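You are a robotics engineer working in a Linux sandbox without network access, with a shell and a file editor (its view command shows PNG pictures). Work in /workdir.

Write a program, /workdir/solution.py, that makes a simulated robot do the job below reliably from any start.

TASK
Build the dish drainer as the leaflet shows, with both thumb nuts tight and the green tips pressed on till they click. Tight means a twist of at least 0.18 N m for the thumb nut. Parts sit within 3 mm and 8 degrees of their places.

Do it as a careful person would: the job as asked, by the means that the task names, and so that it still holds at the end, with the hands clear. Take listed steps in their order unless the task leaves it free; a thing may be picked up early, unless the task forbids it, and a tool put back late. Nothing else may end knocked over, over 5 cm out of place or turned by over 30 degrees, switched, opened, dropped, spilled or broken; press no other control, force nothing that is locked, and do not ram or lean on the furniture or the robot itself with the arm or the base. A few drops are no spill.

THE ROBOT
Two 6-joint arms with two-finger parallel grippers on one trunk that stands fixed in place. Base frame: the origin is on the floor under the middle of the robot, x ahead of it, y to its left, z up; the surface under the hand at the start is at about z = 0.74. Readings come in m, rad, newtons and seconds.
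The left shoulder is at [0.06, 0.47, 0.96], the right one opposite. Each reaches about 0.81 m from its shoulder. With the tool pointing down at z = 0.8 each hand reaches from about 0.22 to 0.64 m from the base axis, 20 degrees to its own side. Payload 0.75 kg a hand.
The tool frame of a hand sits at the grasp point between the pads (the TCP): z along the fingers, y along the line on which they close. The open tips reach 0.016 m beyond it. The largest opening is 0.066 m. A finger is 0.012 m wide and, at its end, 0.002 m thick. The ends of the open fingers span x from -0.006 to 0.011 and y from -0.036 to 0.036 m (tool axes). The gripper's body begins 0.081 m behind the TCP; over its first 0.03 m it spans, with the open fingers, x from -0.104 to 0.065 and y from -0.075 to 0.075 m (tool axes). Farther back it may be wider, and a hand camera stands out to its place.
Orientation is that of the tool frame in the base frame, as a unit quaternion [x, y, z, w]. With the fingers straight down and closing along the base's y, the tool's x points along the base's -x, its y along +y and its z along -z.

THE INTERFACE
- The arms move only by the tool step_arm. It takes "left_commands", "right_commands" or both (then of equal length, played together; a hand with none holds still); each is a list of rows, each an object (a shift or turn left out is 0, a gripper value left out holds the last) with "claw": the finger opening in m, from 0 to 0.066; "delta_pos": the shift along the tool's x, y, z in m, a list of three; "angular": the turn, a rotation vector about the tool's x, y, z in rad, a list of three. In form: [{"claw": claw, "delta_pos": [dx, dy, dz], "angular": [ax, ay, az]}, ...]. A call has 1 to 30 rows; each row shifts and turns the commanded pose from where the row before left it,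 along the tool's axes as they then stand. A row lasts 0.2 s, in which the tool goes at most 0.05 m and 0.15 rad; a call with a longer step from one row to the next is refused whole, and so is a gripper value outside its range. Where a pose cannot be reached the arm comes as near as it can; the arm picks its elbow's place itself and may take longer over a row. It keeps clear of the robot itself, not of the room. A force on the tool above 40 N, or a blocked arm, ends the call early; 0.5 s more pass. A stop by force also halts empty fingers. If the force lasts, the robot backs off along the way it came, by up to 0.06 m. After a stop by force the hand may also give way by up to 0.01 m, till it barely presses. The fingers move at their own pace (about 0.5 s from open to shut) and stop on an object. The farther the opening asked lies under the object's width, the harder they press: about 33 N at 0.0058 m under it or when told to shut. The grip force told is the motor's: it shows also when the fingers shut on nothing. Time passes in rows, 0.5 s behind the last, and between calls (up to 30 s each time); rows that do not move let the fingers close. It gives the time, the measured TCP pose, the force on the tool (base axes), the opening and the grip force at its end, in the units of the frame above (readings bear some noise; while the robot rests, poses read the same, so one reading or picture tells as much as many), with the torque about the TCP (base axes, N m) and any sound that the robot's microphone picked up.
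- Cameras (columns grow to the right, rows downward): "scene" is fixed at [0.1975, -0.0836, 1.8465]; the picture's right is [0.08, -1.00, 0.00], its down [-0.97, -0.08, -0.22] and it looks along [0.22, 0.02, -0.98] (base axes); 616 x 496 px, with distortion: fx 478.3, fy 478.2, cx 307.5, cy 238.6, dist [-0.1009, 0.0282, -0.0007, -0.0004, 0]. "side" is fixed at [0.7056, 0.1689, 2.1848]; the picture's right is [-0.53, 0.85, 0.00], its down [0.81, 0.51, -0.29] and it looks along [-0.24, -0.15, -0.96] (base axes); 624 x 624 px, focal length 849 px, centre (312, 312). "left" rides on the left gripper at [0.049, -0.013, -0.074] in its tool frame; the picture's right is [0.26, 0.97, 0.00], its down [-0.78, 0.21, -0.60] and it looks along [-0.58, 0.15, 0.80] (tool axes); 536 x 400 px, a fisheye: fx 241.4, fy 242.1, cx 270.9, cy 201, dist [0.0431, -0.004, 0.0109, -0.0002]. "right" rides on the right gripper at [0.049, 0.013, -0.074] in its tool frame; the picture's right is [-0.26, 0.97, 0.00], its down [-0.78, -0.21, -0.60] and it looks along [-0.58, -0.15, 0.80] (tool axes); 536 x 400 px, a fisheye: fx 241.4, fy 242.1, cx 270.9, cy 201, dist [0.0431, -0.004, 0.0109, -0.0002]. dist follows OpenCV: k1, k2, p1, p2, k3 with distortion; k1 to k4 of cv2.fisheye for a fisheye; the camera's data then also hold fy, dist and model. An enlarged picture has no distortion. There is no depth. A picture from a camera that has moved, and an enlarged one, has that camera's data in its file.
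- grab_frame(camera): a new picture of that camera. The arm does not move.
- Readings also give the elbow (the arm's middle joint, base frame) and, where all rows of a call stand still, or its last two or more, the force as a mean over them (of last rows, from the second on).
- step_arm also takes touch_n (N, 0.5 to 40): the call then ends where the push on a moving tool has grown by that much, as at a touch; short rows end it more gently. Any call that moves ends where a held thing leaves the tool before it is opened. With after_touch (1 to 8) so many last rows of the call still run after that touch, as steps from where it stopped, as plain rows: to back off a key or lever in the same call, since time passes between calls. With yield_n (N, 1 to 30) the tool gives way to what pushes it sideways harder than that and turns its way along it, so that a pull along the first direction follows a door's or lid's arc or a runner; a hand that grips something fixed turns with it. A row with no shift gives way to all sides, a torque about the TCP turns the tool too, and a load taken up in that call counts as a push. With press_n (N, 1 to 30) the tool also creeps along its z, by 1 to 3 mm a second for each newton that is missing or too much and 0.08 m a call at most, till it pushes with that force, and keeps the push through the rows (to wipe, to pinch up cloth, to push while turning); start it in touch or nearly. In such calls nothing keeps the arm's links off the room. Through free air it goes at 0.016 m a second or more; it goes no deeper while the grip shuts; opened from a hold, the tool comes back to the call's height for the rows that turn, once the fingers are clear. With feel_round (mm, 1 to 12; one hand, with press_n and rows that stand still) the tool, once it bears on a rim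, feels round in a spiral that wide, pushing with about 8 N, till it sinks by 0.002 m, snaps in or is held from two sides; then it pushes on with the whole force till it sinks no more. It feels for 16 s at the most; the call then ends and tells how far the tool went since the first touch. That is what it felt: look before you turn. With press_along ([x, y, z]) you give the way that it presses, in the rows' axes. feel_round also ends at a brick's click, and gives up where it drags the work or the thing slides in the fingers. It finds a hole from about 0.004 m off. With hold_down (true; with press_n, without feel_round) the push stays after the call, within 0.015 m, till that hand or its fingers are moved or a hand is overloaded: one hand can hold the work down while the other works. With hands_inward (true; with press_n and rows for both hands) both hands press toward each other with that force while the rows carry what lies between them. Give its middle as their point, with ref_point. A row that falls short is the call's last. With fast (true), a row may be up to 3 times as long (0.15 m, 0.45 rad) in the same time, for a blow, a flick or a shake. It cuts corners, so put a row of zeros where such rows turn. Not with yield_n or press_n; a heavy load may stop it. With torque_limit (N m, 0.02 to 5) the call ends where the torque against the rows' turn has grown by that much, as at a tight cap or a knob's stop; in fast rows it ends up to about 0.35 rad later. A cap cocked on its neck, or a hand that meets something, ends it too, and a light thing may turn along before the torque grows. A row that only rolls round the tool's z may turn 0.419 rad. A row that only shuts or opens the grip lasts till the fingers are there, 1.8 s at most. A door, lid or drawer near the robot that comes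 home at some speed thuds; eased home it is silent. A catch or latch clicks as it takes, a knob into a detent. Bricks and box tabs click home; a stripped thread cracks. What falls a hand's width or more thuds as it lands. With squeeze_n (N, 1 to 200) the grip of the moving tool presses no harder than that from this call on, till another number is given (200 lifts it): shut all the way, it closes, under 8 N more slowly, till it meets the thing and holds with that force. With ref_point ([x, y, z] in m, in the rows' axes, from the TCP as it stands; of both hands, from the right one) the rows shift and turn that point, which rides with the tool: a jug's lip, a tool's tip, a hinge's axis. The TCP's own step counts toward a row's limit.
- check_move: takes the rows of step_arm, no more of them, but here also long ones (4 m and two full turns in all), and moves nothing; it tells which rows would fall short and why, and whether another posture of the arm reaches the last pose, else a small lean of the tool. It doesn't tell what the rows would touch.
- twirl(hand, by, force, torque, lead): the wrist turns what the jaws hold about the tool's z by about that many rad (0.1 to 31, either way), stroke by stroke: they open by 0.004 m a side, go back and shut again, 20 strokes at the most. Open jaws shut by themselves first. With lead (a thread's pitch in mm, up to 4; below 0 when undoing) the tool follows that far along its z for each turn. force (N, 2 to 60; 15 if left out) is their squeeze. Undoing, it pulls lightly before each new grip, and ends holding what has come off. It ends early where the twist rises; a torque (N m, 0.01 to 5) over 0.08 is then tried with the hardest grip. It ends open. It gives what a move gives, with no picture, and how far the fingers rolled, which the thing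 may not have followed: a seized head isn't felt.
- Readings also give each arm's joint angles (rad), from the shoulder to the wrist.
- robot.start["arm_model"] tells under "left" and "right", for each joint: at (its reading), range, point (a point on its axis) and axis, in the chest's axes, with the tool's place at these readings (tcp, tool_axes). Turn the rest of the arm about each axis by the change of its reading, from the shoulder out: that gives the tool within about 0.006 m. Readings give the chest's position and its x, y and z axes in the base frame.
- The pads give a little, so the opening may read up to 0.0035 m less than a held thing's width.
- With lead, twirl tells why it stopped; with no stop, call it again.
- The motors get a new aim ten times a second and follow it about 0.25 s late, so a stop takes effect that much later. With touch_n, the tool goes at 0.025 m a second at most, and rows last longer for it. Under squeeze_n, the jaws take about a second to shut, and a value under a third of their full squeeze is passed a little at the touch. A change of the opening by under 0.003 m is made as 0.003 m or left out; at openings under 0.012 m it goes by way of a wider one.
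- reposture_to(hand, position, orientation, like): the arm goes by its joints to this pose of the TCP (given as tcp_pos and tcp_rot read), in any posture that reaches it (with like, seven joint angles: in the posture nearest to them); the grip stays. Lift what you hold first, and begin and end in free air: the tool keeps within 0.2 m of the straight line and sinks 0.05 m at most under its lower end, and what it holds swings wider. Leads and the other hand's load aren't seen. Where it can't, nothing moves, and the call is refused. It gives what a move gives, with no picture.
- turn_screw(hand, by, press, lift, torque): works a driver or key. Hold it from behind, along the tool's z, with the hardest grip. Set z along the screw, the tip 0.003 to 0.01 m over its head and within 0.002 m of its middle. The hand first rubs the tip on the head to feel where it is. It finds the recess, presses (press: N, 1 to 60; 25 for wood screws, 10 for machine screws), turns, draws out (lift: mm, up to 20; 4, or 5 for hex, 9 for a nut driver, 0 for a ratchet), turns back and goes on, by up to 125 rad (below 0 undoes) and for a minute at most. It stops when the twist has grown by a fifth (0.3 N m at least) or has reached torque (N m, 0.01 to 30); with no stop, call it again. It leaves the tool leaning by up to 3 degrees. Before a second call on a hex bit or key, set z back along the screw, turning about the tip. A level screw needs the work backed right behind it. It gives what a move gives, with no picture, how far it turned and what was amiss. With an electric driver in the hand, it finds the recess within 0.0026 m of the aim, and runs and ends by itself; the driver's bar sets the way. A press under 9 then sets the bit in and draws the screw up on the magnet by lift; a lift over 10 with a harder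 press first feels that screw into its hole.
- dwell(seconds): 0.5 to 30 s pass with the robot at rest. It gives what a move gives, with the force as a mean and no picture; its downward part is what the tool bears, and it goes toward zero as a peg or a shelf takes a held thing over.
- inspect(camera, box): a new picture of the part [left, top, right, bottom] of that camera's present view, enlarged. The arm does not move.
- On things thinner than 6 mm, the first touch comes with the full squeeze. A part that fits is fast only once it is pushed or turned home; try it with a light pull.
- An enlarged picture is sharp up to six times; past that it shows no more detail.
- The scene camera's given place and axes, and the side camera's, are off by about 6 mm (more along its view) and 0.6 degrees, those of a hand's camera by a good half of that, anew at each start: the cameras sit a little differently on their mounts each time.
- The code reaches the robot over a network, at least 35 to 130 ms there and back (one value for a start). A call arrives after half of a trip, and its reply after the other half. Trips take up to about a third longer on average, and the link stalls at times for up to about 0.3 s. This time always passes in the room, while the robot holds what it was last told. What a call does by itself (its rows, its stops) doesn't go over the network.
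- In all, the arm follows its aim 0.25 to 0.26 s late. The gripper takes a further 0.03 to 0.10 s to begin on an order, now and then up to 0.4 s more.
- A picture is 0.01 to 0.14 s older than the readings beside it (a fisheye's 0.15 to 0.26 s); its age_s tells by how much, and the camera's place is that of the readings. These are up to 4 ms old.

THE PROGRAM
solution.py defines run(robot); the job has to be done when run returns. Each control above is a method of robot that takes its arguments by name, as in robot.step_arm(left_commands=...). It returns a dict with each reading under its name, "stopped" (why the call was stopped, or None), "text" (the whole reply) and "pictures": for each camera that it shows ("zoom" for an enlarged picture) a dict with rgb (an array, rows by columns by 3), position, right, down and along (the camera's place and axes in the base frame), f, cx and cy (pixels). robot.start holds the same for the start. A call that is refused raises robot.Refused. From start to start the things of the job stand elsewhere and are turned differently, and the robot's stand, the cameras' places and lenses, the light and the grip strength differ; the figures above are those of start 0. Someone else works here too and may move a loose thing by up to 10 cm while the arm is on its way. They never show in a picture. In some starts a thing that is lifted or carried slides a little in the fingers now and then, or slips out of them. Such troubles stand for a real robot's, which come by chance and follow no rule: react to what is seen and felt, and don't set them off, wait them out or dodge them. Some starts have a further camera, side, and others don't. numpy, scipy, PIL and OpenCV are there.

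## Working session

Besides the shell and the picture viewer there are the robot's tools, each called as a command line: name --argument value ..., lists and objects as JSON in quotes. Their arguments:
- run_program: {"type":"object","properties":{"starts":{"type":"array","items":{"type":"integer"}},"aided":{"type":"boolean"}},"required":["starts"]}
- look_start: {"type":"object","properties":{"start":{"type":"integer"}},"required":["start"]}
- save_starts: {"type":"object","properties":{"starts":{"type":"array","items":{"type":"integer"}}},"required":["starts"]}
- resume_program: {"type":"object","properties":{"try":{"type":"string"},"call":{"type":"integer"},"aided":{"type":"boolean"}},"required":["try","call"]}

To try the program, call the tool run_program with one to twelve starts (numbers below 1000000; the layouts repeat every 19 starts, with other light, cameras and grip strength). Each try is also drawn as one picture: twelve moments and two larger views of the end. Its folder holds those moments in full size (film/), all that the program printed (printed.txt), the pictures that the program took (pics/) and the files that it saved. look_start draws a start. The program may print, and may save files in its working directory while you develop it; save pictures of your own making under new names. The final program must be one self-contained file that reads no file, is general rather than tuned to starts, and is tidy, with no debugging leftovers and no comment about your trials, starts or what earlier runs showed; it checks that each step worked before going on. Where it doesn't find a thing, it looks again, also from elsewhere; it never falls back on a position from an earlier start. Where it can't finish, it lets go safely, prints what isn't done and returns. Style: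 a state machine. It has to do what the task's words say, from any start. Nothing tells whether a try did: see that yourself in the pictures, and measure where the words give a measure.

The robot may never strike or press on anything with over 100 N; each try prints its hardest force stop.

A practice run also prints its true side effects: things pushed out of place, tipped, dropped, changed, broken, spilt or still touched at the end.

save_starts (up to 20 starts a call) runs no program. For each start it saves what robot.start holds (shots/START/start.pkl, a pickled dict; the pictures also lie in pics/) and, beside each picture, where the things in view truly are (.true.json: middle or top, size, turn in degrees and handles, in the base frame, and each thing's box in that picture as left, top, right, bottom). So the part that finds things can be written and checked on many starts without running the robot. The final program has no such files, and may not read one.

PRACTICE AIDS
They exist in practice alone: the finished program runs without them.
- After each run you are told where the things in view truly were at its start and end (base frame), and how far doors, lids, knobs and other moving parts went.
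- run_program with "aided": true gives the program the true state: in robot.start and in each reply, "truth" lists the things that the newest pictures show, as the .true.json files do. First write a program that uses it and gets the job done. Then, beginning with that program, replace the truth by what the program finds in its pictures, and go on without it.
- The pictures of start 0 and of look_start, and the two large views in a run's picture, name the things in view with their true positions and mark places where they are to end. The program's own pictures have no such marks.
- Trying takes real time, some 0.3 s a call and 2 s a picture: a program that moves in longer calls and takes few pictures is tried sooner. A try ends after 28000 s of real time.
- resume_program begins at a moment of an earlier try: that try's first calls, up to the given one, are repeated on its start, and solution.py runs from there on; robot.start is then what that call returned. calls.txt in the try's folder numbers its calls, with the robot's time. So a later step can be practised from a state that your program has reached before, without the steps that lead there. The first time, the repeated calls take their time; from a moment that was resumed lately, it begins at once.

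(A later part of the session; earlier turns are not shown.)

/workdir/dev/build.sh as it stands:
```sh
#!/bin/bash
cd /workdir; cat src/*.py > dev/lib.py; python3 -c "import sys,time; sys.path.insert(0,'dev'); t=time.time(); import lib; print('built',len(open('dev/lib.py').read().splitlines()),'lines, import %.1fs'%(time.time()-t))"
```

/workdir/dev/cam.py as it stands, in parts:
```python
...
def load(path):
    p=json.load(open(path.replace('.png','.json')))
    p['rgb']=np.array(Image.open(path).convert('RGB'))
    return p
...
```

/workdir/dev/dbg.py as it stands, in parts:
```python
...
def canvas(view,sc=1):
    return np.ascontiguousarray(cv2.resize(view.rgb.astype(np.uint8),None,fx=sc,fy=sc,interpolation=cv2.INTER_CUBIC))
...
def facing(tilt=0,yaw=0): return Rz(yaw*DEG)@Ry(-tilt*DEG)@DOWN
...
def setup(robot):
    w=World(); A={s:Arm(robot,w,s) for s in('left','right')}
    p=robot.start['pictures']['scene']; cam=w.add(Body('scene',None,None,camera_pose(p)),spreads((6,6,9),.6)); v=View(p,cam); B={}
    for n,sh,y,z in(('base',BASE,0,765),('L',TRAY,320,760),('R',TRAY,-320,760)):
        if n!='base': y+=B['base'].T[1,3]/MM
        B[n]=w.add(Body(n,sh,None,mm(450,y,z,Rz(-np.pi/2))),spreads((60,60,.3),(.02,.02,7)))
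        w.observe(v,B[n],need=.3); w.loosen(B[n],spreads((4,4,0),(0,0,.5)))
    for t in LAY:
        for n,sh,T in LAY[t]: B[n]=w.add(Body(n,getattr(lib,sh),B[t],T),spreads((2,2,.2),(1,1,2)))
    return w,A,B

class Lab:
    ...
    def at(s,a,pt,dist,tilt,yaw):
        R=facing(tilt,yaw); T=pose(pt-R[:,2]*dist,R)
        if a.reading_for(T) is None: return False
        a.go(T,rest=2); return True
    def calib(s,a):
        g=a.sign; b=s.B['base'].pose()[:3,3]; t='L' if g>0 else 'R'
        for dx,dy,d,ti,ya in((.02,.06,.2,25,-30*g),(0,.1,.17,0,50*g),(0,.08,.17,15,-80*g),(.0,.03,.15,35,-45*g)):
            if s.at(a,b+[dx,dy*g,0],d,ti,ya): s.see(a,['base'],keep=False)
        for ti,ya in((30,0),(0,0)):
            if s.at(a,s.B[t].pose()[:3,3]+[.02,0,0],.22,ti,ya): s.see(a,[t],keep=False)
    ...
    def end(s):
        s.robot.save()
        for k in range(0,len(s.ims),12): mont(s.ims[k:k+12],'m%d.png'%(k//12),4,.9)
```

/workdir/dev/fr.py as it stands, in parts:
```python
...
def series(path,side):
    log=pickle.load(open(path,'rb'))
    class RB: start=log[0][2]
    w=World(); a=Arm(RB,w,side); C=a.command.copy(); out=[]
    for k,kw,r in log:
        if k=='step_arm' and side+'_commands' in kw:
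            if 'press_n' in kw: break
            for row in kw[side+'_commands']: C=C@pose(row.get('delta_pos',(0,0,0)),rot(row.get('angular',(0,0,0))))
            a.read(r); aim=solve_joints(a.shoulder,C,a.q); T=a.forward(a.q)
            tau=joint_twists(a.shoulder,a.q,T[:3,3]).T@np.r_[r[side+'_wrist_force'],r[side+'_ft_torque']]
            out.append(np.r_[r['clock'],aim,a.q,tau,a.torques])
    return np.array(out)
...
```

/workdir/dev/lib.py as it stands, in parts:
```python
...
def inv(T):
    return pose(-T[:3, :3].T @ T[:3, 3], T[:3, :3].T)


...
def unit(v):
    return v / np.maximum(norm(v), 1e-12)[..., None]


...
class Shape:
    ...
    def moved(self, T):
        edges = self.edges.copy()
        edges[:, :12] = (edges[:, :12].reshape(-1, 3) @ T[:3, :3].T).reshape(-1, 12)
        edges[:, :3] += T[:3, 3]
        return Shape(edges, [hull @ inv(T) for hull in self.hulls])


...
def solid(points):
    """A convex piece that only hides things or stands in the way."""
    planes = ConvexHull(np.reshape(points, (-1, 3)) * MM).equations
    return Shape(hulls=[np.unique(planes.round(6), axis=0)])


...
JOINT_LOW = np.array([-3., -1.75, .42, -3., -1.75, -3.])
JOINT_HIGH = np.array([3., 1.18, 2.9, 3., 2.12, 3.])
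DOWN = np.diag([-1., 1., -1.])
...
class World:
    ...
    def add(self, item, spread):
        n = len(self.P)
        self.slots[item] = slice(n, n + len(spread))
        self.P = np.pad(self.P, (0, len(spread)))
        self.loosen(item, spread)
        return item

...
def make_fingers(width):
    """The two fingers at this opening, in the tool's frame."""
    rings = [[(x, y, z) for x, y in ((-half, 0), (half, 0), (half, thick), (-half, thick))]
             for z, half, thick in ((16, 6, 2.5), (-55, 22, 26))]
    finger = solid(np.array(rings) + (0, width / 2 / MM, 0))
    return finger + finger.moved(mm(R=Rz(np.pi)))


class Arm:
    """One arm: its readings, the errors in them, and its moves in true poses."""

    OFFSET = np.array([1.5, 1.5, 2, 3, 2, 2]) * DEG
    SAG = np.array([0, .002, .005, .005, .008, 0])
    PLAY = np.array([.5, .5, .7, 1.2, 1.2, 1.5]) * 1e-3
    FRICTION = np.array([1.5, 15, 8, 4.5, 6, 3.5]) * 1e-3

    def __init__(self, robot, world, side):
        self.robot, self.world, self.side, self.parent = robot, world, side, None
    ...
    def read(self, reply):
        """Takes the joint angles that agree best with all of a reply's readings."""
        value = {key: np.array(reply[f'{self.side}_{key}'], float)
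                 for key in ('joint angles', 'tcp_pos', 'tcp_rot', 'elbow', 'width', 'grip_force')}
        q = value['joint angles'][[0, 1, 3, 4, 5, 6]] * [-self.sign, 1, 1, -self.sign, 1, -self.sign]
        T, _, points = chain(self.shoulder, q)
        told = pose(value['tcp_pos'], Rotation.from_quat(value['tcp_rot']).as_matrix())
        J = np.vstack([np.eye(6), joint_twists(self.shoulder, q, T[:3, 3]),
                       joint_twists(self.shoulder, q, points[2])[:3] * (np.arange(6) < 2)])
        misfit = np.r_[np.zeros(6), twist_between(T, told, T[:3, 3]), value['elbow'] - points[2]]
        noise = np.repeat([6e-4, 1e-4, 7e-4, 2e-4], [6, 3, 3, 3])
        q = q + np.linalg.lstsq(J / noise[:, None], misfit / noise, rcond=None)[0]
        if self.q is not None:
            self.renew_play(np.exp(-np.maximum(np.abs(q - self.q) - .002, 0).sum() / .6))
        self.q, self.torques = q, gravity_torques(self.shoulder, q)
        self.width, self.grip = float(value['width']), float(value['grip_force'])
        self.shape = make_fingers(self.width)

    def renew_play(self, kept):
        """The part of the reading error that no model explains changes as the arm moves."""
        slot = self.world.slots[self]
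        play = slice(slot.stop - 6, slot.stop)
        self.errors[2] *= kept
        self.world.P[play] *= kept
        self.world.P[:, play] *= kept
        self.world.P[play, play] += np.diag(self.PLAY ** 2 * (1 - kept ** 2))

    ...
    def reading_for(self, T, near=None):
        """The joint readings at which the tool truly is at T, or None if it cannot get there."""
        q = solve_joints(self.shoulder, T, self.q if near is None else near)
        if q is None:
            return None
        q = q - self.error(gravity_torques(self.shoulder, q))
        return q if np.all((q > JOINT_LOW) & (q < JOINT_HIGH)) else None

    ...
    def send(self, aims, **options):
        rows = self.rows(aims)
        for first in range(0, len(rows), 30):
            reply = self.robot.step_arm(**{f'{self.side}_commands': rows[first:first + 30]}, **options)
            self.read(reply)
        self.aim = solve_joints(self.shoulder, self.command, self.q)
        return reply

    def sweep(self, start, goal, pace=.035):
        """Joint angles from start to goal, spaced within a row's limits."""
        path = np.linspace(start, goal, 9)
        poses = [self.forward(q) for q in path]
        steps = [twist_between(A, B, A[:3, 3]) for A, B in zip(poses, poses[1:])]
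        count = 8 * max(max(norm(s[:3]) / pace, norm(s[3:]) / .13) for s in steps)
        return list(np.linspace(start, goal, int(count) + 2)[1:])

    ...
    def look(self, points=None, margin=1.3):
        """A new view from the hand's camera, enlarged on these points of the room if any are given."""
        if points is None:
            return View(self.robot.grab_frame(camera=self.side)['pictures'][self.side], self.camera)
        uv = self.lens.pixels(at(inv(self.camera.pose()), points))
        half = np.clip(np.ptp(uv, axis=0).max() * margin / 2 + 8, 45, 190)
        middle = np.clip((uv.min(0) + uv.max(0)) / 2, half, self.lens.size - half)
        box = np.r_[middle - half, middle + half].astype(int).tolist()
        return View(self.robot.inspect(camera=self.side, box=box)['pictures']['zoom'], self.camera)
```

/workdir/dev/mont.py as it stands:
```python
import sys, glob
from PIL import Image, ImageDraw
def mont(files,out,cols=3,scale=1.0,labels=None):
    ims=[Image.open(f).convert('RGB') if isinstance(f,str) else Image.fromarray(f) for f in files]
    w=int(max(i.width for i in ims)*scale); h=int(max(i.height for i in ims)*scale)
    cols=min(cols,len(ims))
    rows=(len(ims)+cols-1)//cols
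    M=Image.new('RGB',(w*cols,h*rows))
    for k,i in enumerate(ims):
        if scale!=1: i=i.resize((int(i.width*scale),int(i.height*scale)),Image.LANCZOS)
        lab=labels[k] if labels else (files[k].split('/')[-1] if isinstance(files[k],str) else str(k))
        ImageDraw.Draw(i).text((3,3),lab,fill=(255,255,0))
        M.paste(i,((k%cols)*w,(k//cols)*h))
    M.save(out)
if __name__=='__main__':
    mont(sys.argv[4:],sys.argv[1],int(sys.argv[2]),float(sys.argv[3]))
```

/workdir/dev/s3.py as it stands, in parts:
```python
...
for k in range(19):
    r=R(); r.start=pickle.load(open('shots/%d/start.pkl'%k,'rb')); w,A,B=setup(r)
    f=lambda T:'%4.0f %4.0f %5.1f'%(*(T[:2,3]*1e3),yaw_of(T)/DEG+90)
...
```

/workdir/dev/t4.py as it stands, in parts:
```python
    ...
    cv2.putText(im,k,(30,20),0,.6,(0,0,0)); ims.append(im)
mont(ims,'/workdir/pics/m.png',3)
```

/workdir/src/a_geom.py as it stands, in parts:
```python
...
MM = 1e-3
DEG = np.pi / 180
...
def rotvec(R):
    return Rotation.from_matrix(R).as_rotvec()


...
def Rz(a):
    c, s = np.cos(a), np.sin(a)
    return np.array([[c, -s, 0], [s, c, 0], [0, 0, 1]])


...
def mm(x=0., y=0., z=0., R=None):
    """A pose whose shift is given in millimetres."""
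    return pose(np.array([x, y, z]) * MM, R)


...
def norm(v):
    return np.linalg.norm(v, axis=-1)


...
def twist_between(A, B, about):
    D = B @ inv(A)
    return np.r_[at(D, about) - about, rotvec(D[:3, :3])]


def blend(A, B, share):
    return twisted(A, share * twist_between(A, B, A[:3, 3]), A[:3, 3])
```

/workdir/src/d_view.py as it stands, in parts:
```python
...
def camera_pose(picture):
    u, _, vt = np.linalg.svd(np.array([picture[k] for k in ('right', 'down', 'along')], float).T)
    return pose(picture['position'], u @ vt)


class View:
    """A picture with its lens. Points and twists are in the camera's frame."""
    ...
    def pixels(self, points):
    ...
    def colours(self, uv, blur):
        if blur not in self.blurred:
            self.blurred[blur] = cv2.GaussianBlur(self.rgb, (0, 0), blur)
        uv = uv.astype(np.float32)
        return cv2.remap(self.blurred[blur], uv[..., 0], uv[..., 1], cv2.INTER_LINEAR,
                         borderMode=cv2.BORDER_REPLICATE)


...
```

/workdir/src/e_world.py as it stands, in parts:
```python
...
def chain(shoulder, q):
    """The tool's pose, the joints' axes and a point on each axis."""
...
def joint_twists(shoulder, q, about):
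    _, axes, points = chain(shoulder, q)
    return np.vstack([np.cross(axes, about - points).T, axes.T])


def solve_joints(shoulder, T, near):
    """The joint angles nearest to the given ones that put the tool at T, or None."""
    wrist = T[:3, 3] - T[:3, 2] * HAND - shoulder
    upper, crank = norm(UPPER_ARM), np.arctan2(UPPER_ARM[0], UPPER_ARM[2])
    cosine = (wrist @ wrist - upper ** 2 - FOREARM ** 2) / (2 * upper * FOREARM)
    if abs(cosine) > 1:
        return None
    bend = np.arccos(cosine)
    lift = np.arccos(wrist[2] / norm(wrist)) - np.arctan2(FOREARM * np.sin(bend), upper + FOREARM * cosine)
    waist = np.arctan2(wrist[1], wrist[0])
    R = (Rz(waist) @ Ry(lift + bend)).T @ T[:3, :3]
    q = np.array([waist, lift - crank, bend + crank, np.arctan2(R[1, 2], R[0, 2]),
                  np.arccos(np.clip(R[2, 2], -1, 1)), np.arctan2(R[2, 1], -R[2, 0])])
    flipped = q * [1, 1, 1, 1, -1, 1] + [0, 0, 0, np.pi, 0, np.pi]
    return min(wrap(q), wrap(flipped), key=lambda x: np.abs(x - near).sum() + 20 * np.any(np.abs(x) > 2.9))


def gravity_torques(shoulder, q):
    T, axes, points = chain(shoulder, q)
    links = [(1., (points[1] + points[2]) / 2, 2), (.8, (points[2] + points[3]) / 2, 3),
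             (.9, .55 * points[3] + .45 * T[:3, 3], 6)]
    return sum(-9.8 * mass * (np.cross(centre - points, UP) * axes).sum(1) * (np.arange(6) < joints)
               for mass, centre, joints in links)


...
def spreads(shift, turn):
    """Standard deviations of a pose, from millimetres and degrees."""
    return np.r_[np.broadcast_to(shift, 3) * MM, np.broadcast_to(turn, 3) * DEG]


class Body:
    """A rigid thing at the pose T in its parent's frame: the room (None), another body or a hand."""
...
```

View /workdir/pics/all0.png

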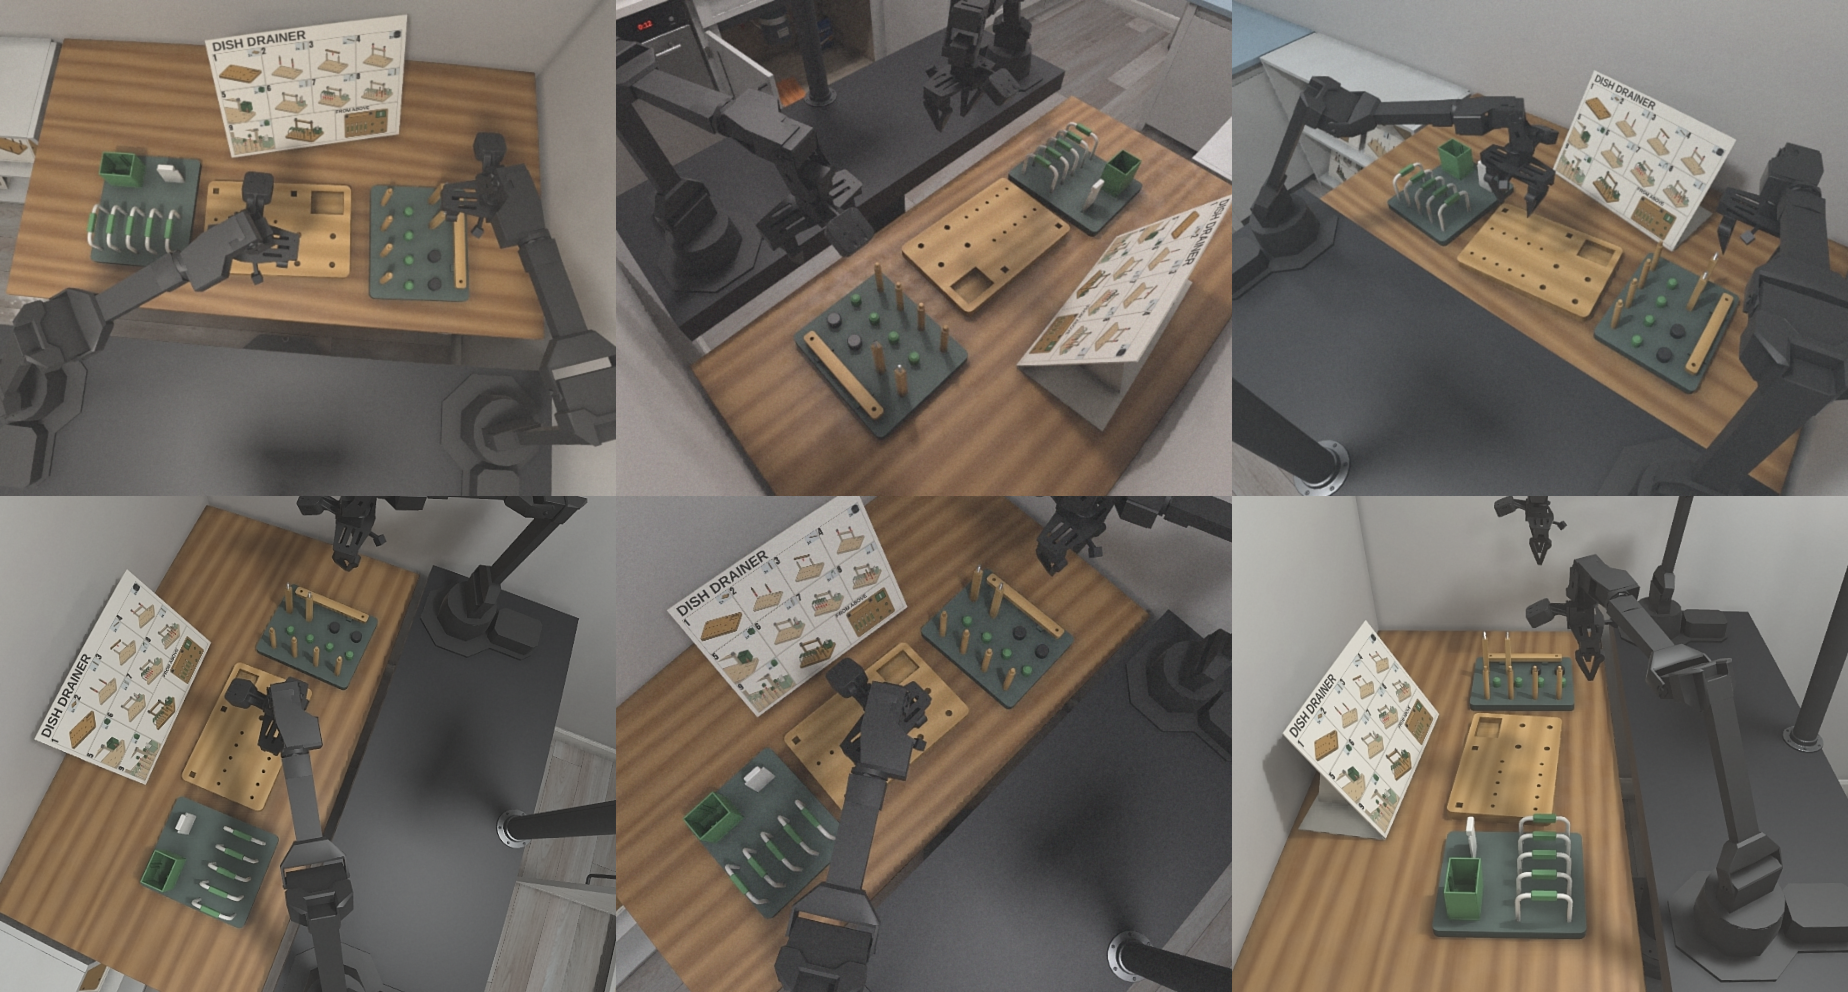

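```bash
cd /workdir; cat > dev/s4.py <<'EOF'
from dbg import *
ims=[]
for k in range(19):
    s=pickle.load(open('shots/%d/start.pkl'%k,'rb')); p=s['pictures']['scene']; v=View(p,None); C=camera_pose(p)
    X,Y=np.meshgrid(np.arange(.85,.1,-.004),np.arange(.6,-.6,-.004),indexing='ij')
    P=at(inv(C),np.stack([X,Y,np.full_like(X,.74)],-1).reshape(-1,3)); uv=v.pixels(P).reshape(*X.shape,2)
    im=np.ascontiguousarray(v.colours(uv,.5).astype(np.uint8))
    for x in(.2,.3,.4,.6,.7): r=int((.85-x)/.004); im[r,::6]=(255,255,0) if x!=.3 else (255,0,0)
    cv2.putText(im,str(k),(3,14),0,.5,(0,255,255),1); ims.append(im)
mont(ims,'pics/m.png',5,1)
EOF
python3 dev/s4.py
```

```text
(no output)
```

View /workdir/pics/m.png

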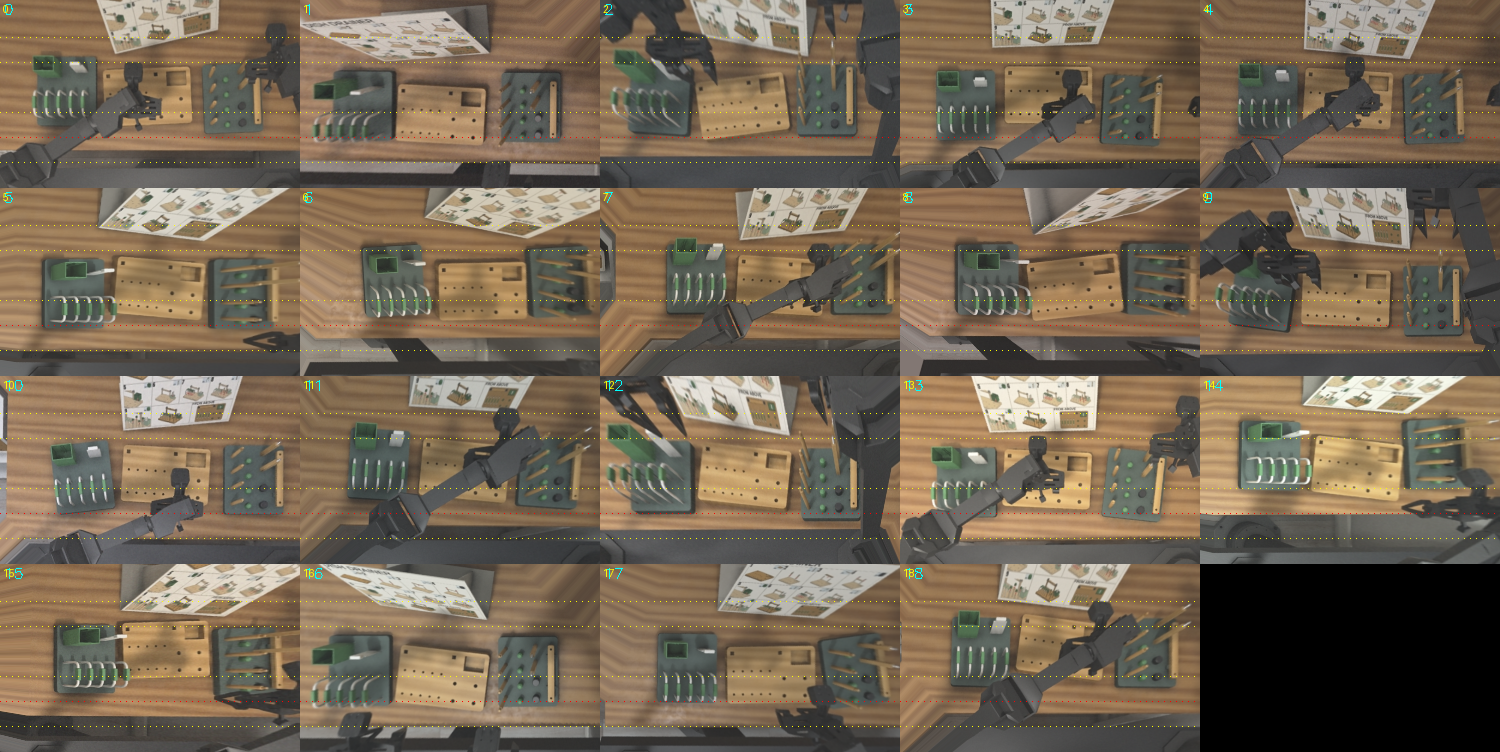

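```bash
cd /workdir; cat > src/f_arm.py <<'EOF'
# ---------------------------------------------------------------- the arms

def make_fingers(width):
    """The two fingers at this opening, in the tool's frame."""
    rings = [[(x, y, z) for x, y in ((-half, 0), (half, 0), (half, thick), (-half, thick))]
             for z, half, thick in ((16, 6, 2.5), (-55, 22, 26))]
    finger = solid(np.array(rings) + (0, width / 2 / MM, 0))
    return finger + finger.moved(mm(R=Rz(np.pi)))


class Arm:
    """One arm: its readings, the errors in them, and its moves in true poses."""

    OFFSET = np.array([1.5, 1.5, 2, 3, 2, 2]) * DEG       # how far a joint's reading may be off
    FLEX = np.array([0, 2, 5, 5, 8, 0]) * 1e-3            # ... and how much more for each N m
    PLAY = np.array([.5, .5, .7, 1.2, 1.2, 1.5]) * 1e-3   # ... and what changes as it moves
    GIVE = np.array([10, 2.5, 2, 11, 9, 50]) * 1e-3       # how far a joint yields to each N m
    FRICTION = np.array([3, 12, 6.5, 2, 3, 3]) * 1e-3     # how far a moving joint trails its aim

    def __init__(self, robot, world, side):
        self.robot, self.world, self.side, self.parent = robot, world, side, None
        self.sign = 1 if side == 'left' else -1
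        self.shoulder = np.array([.06, .47 * self.sign, .96])
        self.errors = np.zeros((3, 6))
        world.add(self, np.r_[self.OFFSET, self.FLEX, self.PLAY])
        self.q, self.bias, self.claw = None, np.zeros(6), .066
        self.read(robot.start)
        self.adopt()
        picture = robot.start['pictures'][side]
        self.lens = View(picture, None)
        mount = inv(self.forward(self.q)) @ camera_pose(picture)
        self.camera = world.add(Body(side, None, self, mount), spreads(3.5, .4))

    def forward(self, q):
        return chain(self.shoulder, q)[0]

    def read(self, reply):
        """Takes the joint angles that agree best with all of a reply's readings."""
        value = {key: np.array(reply[f'{self.side}_{key}'], float)
                 for key in ('joint angles', 'tcp_pos', 'tcp_rot', 'elbow', 'width', 'grip_force', 'wrist_force')}
        q = value['joint angles'][[0, 1, 3, 4, 5, 6]] * [-self.sign, 1, 1, -self.sign, 1, -self.sign]
        T, _, points = chain(self.shoulder, q)
        told = pose(value['tcp_pos'], Rotation.from_quat(value['tcp_rot']).as_matrix())
        J = np.vstack([np.eye(6), joint_twists(self.shoulder, q, T[:3, 3]),
                       joint_twists(self.shoulder, q, points[2])[:3] * (np.arange(6) < 2)])
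        misfit = np.r_[np.zeros(6), twist_between(T, told, T[:3, 3]), value['elbow'] - points[2]]
        noise = np.repeat([6e-4, 1e-4, 7e-4, 2e-4], [6, 3, 3, 3])
        q = q + np.linalg.lstsq(J / noise[:, None], misfit / noise, rcond=None)[0]
        if self.q is not None:
            self.renew_play(np.exp(-np.maximum(np.abs(q - self.q) - .002, 0).sum() / .6))
        self.q, self.torques = q, gravity_torques(self.shoulder, q)
        self.width, self.grip, self.force = float(value['width']), float(value['grip_force']), value['wrist_force']
        self.shape = make_fingers(self.width)
        return reply

    def renew_play(self, kept):
        """The part of the reading error that no model explains changes as the arm moves."""
        slot = self.world.slots[self]
        play = slice(slot.stop - 6, slot.stop)
        self.errors[2] *= kept
        self.world.P[play] *= kept
        self.world.P[:, play] *= kept
        self.world.P[play, play] += np.diag(self.PLAY ** 2 * (1 - kept ** 2))

    def error(self, torques):
        return self.errors[0] + self.errors[1] * torques + self.errors[2]

    def joints(self):
        return self.q + self.error(self.torques)

    def pose(self):
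        return self.forward(self.joints())

    def correct(self, change):
        self.errors += change.reshape(3, 6)

    def twists(self, about):
        J = joint_twists(self.shoulder, self.joints(), about)
        return np.hstack([J, J * self.torques, J])

    def reading_for(self, T, near=None):
        """The joint readings at which the tool truly is at T, or None if it cannot get there."""
        q = solve_joints(self.shoulder, T, self.q if near is None else near)
        if q is None:
            return None
        q = q - self.error(gravity_torques(self.shoulder, q))
        return q if np.all((q > JOINT_LOW) & (q < JOINT_HIGH)) else None

    def aim_for(self, q):
        """The command under which the arm hangs at these joint readings."""
        return q - self.GIVE * gravity_torques(self.shoulder, q) + self.bias

    def adopt(self):
        """Assumes that the command has been set back to where the arm is."""
        self.target, self.aim, self.synced = self.q, self.q, False

    def sync(self):
        """Makes the command known again, by giving it outright. For free air only."""
        aim = self.aim_for(self.q)
        T = self.forward(aim)
        self.read(self.robot.reposture_to(hand=self.side, position=T[:3, 3].tolist(),
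                                          orientation=Rotation.from_matrix(T[:3, :3]).as_quat().tolist()))
        self.target, self.aim, self.synced = self.q, aim, True

    def sweep(self, start, goal, pace):
        """Joint angles from start to goal, spaced within a row's limits."""
        poses = [self.forward(q) for q in np.linspace(start, goal, 7)]
        steps = [twist_between(A, B, A[:3, 3]) for A, B in zip(poses, poses[1:])]
        count = 6 * max(max(norm(s[:3]) / pace, norm(s[3:]) / .14) for s in steps)
        return list(np.linspace(start, goal, int(count) + 2)[1:])

    def send(self, aims, **options):
        """Takes the command through these joint angles."""
        path = [self.aim]
        for aim in aims:
            path += self.sweep(path[-1], aim, .047)
        steps = [inv(self.forward(a)) @ self.forward(b) for a, b in zip(path, path[1:])]
        rows = [{'claw': self.claw, 'delta_pos': T[:3, 3].tolist(), 'angular': rotvec(T[:3, :3]).tolist()}
                for T in steps]
        self.aim = path[-1]
        for first in range(0, len(rows), 30):
            reply = self.read(self.robot.step_arm(**{f'{self.side}_commands': rows[first:first + 30]}, **options))
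            if reply['stopped']:
                self.adopt()
                break
        return reply

    def follow(self, path, push=None, rest=2):
        """Moves through joint readings, leading each joint by its friction; push is a force and its point."""
        aims, lead = [], np.zeros(6)
        for k, q in enumerate(path):
            lead = np.clip(lead + (q - self.target) / .003, -1, 1)
            load = 0 if push is None else joint_twists(self.shoulder, q, push[1])[:3].T @ push[0]
            aims.append(self.aim_for(q) + self.FRICTION * lead + self.GIVE * load * min(1, (k + 1) / 3))
            self.target = q
        return self.send(aims + aims[-1:] * rest + [aims[-1] - self.FRICTION * lead])

    def path(self, poses):
        """The joint readings for a run of poses, or None if one is out of reach."""
        path = [self.q]
        for T in poses:
            path.append(self.reading_for(T, path[-1]))
            if path[-1] is None:
                return None
        return path[1:]

    def go(self, T, pace=.035, rest=2):
        self.target = self.q
        return self.follow(self.sweep(self.q, self.reading_for(T), pace), rest=rest)

    def slide(self, T, pace=.015, **options):
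        """Moves the tool straight to T."""
        self.target = self.q
        return self.follow(self.path(line(self.pose(), T, pace)), **options)

    def settle(self, T, point, within, tries=6):
        """Steers a point that rides with the tool to where it would be with the tool at T."""
        goal = self.reading_for(T)
        weights = np.array([1, 1, .5, .1, .1, .15]) / within
        for _ in range(tries):
            J = weights[:, None] * joint_twists(self.shoulder, self.q, point)
            miss = J @ (goal - self.q)
            if norm(miss) < 1:
                return True
            choices = [np.array(c, bool) for c in itertools.product((0, 1), repeat=6)][1:]
            steps = [np.linalg.lstsq(J * c, miss, rcond=None)[0] for c in choices]
            step = min(steps, key=lambda s: norm(miss - J @ s) ** 2 + norm(.0025 * norm(J.T) * (np.abs(s) > 1e-6)) ** 2)
            self.target, wanted = self.q, self.q + step
            self.follow([wanted])
            self.bias += .35 * np.clip(wanted - self.q, -.01, .01)
        return False

    def set_claw(self, width, **options):
        self.claw = width
        return self.send([self.aim] * 3, **options)

    def look(self, points=None, margin=1.3):
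        """A new view from the hand's camera, enlarged on these points of the room if any are given."""
        if points is None:
            return View(self.robot.grab_frame(camera=self.side)['pictures'][self.side], self.camera)
        uv = self.lens.pixels(at(inv(self.camera.pose()), points))
        half = np.clip(np.ptp(uv, axis=0).max() * margin / 2 + 8, 45, 190)
        middle = np.clip((uv.min(0) + uv.max(0)) / 2, half, self.lens.size - half)
        box = np.r_[middle - half, middle + half].astype(int).tolist()
        return View(self.robot.inspect(camera=self.side, box=box)['pictures']['zoom'], self.camera)


EOF
cat >> src/a_geom.py <<'EOF'
def line(A, B, pace):
    """Poses from A to B, no farther apart than the pace."""
    twist = twist_between(A, B, A[:3, 3])
    count = int(max(norm(twist[:3]), .25 * norm(twist[3:])) / pace) + 1
    return [blend(A, B, (k + 1) / count) for k in range(count)]


EOF
dev/build.sh; cat > solution.py <<'EOF'
import sys; sys.path.insert(0,'/workdir/dev')
from dbg import *
def run(robot):
    x=Lab(robot)
    try: work(x)
    finally: x.end()
def work(x):
    L,R,B,w,P=x.L,x.R,x.B,x.w,x.P
    L.sync(); R.sync()
    x.calib(L); x.calib(R)
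    for a in (L,R): P(a.side,'off',a.errors[0]/DEG,'flex',a.errors[1]*1e3,np.sqrt(np.diag(w.P)[w.slots[a]][6:12])*1e3)
    shots=[]
    c=np.array([.36,-.04,.95])
    R.go(pose(c,facing(0,0))); L.go(pose(c+[0,.25,.05],facing(50,-90))); L.go(pose(c+[0,.10,-.0],facing(62,-90)))
    for yaw,claw in((0,.066),(45,.066),(90,.066),(90,.014),(180,.014),(0,.014)):
        R.claw=claw; R.go(pose(c,facing(0,yaw)),rest=3)
        for v in (L.look(),L.look(at(R.pose(),np.array([[0,0,.02],[0,0,-.08]])))): shots.append((v,inv(L.camera.pose())@R.pose(),R.width))
        shots.append((R.look(),inv(R.camera.T),R.width))
    for v,_,_ in shots: v.camera=None
    pickle.dump(shots,open('shots.pkl','wb'))
    L.go(pose(c+[0,.25,.05],facing(50,-90))); L.go(pose((.33,.4,1.0),DOWN))
    rng=np.random.default_rng(0)
    for k in range(8):
        T=pose((rng.uniform(.3,.45),rng.uniform(-.15,-.05),.87),facing(rng.uniform(0,10),0)); p=at(T,[0,0,.08])
        R.go(mm(z=30)@T); R.slide(T,.008); e0=twist_between(T,R.pose(),p)[:3]*1e3; n=x.robot.n
        ok=R.settle(T,p,.8*MM); e1=twist_between(T,R.pose(),p)[:3]*1e3; n=x.robot.n-n
        T=mm(z=-4)@T; R.slide(T,.002); e2=twist_between(T,R.pose(),p)[:3]*1e3
        Q=Rz(-R.q[0]); P('slide',Q@e0,'settle',ok,n,Q@e1,'down',Q@e2,'bias',R.bias*1e3)
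EOF
```

```text
built 768 lines, import 0.4s
```

run_program --starts '[1]'

```text
start 1: the program ran to its end; ended at 157 s after 108 calls; force stops 0; side effects: none; picture: runs/015_start1/film.png
truly, at the start (base frame, m): dish drainer base middle [0.4, 0.015, 0.752], turned -92.0 degrees; plate hoop middle [0.368, 0.415, 0.793], turned -90.0 degrees; plate hoop middle [0.368, 0.371, 0.793], turned -90.0 degrees; plate hoop middle [0.368, 0.327, 0.793], turned -90.0 degrees; plate hoop middle [0.368, 0.283, 0.793], turned -90.0 degrees; plate hoop middle [0.368, 0.239, 0.793], turned -90.0 degrees; bottle peg middle [0.335, -0.248, 0.801], turned -90.0 degrees; bottle peg middle [0.397, -0.248, 0.801], turned -90.0 degrees; bottle peg middle [0.459, -0.248, 0.801], turned -90.0 degrees; bottle peg middle [0.521, -0.247, 0.801], turned -90.0 degrees; rail post middle [0.53, -0.362, 0.818], turned -90.0 degrees; rail post middle [0.47, -0.363, 0.818], turned -90.0 degrees; cloth rail middle [0.43, -0.423, 0.774], turned 0.0 degrees; cutlery cup middle [0.508, 0.38, 0.8], turned -90.0 degrees; cup divider middle [0.505, 0.265, 0.795], turned 0.0 degrees; peg tip middle [0.325, -0.305, 0.771], turned -90.0 degrees
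truly, at the end (base frame, m): dish drainer base middle [0.4, 0.015, 0.752], turned -92.0 degrees; plate hoop middle [0.368, 0.415, 0.793], turned -90.0 degrees; plate hoop middle [0.368, 0.371, 0.793], turned -90.0 degrees; plate hoop middle [0.368, 0.327, 0.793], turned -90.0 degrees; plate hoop middle [0.368, 0.283, 0.793], turned -90.0 degrees; plate hoop middle [0.368, 0.239, 0.793], turned -90.0 degrees; bottle peg middle [0.335, -0.248, 0.801], turned -90.0 degrees; bottle peg middle [0.397, -0.248, 0.801], turned -90.0 degrees; bottle peg middle [0.459, -0.248, 0.801], turned -90.0 degrees; bottle peg middle [0.521, -0.247, 0.801], turned -90.0 degrees; rail post middle [0.53, -0.362, 0.818], turned -90.0 degrees; rail post middle [0.47, -0.363, 0.818], turned -90.0 degrees; cloth rail middle [0.43, -0.423, 0.774], turned 0.0 degrees; cutlery cup middle [0.508, 0.38, 0.8], turned -90.0 degrees; cup divider middle [0.505, 0.265, 0.795], turned 0.0 degrees; peg tip middle [0.325, -0.305, 0.771], turned -90.0 degrees
```

```bash
cd /workdir; cat runs/015_start1/out.txt; cat > dev/s5.py <<'EOF'
from dbg import *
S=pickle.load(open('runs/015_start1/shots.pkl','rb')); ims=[]
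for k in (0,6,9,12,1,7,10,2):
    v,T,wd=S[k]; im=canvas(v)
    for s in(1,-1):
        rings=np.array([[(x,s*(y+wd/2e-3),z) for x,y in((-h,0),(h,0),(h,t),(-h,t))] for z,h,t in((16,6,2.5),(-55,22,26))])*1e-3
        for i in range(4):
            for a,b in((rings[0,i],rings[1,i]),(rings[0,i],rings[0,i-1]),(rings[1,i],rings[1,i-1])):
                for u in v.pixels(at(T,np.linspace(a,b,12))): cv2.circle(im,tuple(np.int32(u)),1,(255,255,0),-1)
    ims.append(im)
mont(ims,'pics/m.png',4,.9)
EOF
python3 dev/s5.py
```

```text
40 left off [ 0.91 -0.56  0.75 -3.86 -2.03 -2.7 ] flex [ 0.    0.54 -0.22 -0.93  1.63  0.  ] [0.   0.44 2.71 4.54 4.87 0.  ]
40 right off [-0.65 -0.14  0.8  -0.02  1.48 -0.54] flex [ 0.    0.45 -2.45 -1.01 -0.58  0.  ] [0.   0.43 3.12 4.32 5.28 0.  ]
85 slide [ 0.79 -0.17  1.31] settle True 3 [-0.15 -0.35  0.41] down [ 1.85 -0.17  2.29] bias [-0.    0.12  0.37  0.27 -1.17 -0.04]
93 slide [1.28 0.11 0.65] settle True 2 [-0.1   0.59  0.58] down [-0.38  0.3   0.66] bias [-0.12  0.13  0.45 -0.38 -1.48  1.63]
107 slide [ 0.49 -0.2   0.96] settle False 6 [-0.89 -0.5   1.52] down [ 0.8  -0.22 -0.  ] bias [ 0.01  1.81  1.79 -0.32 -3.02  3.46]
120 slide [ 1.3  -1.04  1.8 ] settle False 6 [ 1.03  0.4  -0.5 ] down [ 0.3  -0.4  -0.62] bias [ 0.31  2.38  3.43 -3.   -0.79  1.44]
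133 slide [-0.76 -1.68 -1.63] settle False 6 [ 0.68 -0.93 -0.55] down [ 1.39 -0.58  1.98] bias [ 0.42 -0.87  4.11  1.57 -1.22  4.6 ]
147 slide [-0.01  0.96 -0.54] settle False 6 [-0.44  0.35 -0.1 ] down [ 0.08 -0.72  1.3 ] bias [ 0.66 -0.49  4.   -0.92 -2.6   5.61]
152 slide [ 0.15 -0.55 -0.07] settle True 0 [ 0.15 -0.55 -0.07] down [-0.12  0.33  0.22] bias [ 0.66 -0.49  4.   -0.92 -2.6   5.61]
157 slide [ 0.44  0.45 -0.48] settle True 0 [ 0.44  0.45 -0.48] down [ 0.26 -0.38 -0.57] bias [ 0.66 -0.49  4.   -0.92 -2.6   5.61]
```

View /workdir/pics/m.png

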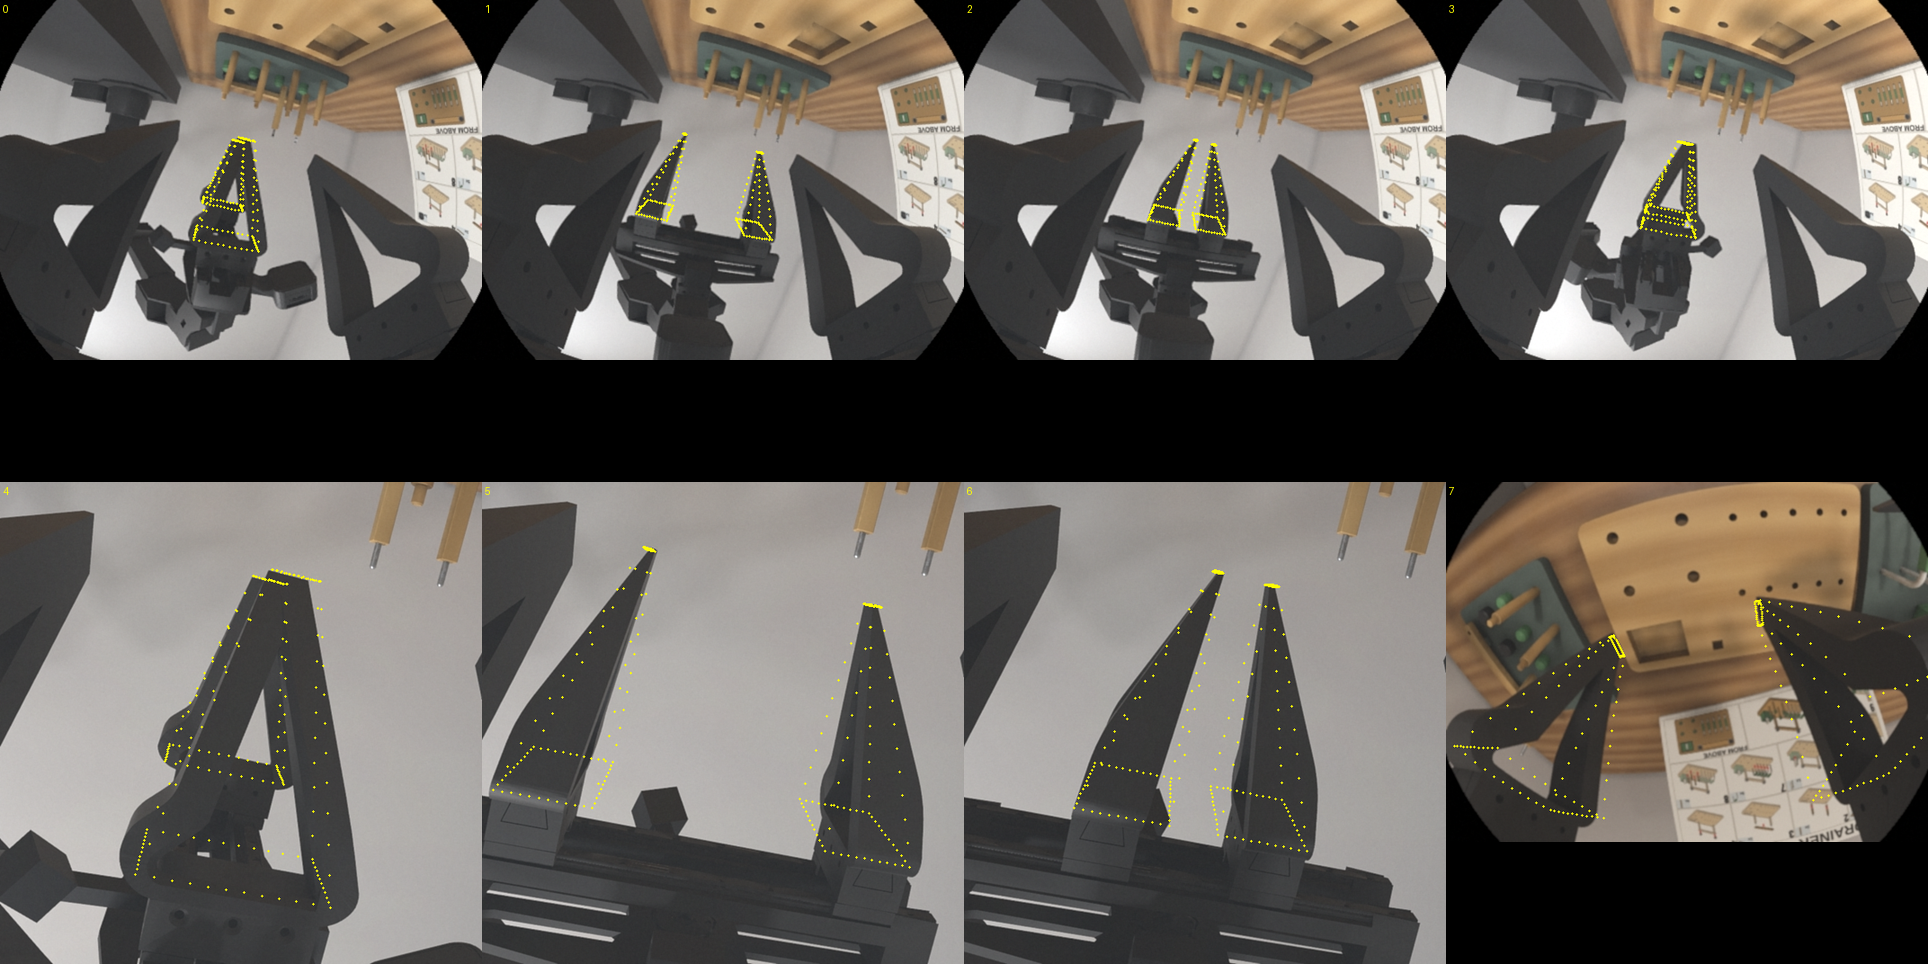

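```bash
cd /workdir; cat > dev/s5.py <<'EOF'
from dbg import *
from scipy.optimize import minimize
S=pickle.load(open('runs/015_start1/shots.pkl','rb'))
def rings(p,wd,s):
    x0,x1,y0,t0,zt,X0,X1,Y0,Y1=p[:9]
    return np.array([[(x,s*(y+wd/2e-3),z) for x,y in((a,c),(b,c),(b,d),(a,d))] for z,a,b,c,d in((zt,x0,x1,y0,y0+t0),(-30,X0,X1,Y0,Y1))])*1e-3
use=(1,4,7,10,13,16)
def mask(p,k):
    v,T,wd=S[k]; m=np.zeros(v.rgb.shape[:2],np.uint8); T=pose(p[9:12]*1e-3)@T
    for s in(1,-1):
        uv=v.pixels(at(T,rings(p,wd,s).reshape(-1,3))); cv2.fillConvexPoly(m,cv2.convexHull(np.int32(uv*16)),255,cv2.LINE_AA,4)
    return m/255.
p=np.array([-3.5,6,0,2,16,-12,20,4,19,0,0,0.]); R={}
for k in use:
    v,T,wd=S[k]; dark=(v.rgb.mean(-1)<110).astype(np.uint8); m=mask(p,k)>.5
    lim=v.pixels(at(T,np.array([[0,0,-.018]])))[0]; ax=unit(v.pixels(at(T,np.array([[0,0,.016]])))[0]-lim)
    yy,xx=np.mgrid[:m.shape[0],:m.shape[1]]
    n,lab=cv2.connectedComponents((1-dark)*(((xx-lim[0])*ax[0]+(yy-lim[1])*ax[1])>-400).astype(np.uint8)); big=np.argmax(np.bincount(lab[lab>0])); 
    R[k]=(dark,(cv2.dilate(m.astype(np.uint8),np.ones((25,25)))>0)&(((xx-lim[0])*ax[0]+(yy-lim[1])*ax[1])>0)&~((cv2.erode(m.astype(np.uint8),np.ones((21,21)))>0)&(dark==0)))
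f=lambda p:sum((np.abs(mask(p,k)-R[k][0])*R[k][1]).sum() for k in use)+300*p[11]**2
r=minimize(f,p,method='Powell',options=dict(maxiter=4,xtol=.05)); p=r.x; print(p,r.fun); ims=[]
for k in (1,7,16,2):
    v,T,wd=S[k]; im=canvas(v); T=pose(p[9:12]*1e-3*(k!=2))@T
    for s in(1,-1):
        g=rings(p,wd,s)
        for i in range(4):
            for a,b in((g[0,i],g[1,i]),(g[0,i],g[0,i-1]),(g[1,i],g[1,i-1])):
                for u in v.pixels(at(T,np.linspace(a,b,12))): cv2.circle(im,tuple(np.int32(u)),1,(255,255,0),-1)
    ims.append(im)
mont(ims,'pics/m.png',4,.75)
EOF
python3 dev/s5.py
```

```text
[ -2.01   7.54   0.16   1.62  16.41 -19.32  17.75   5.21  21.76   0.38   0.52   0.02] 3439.3013660537326
```

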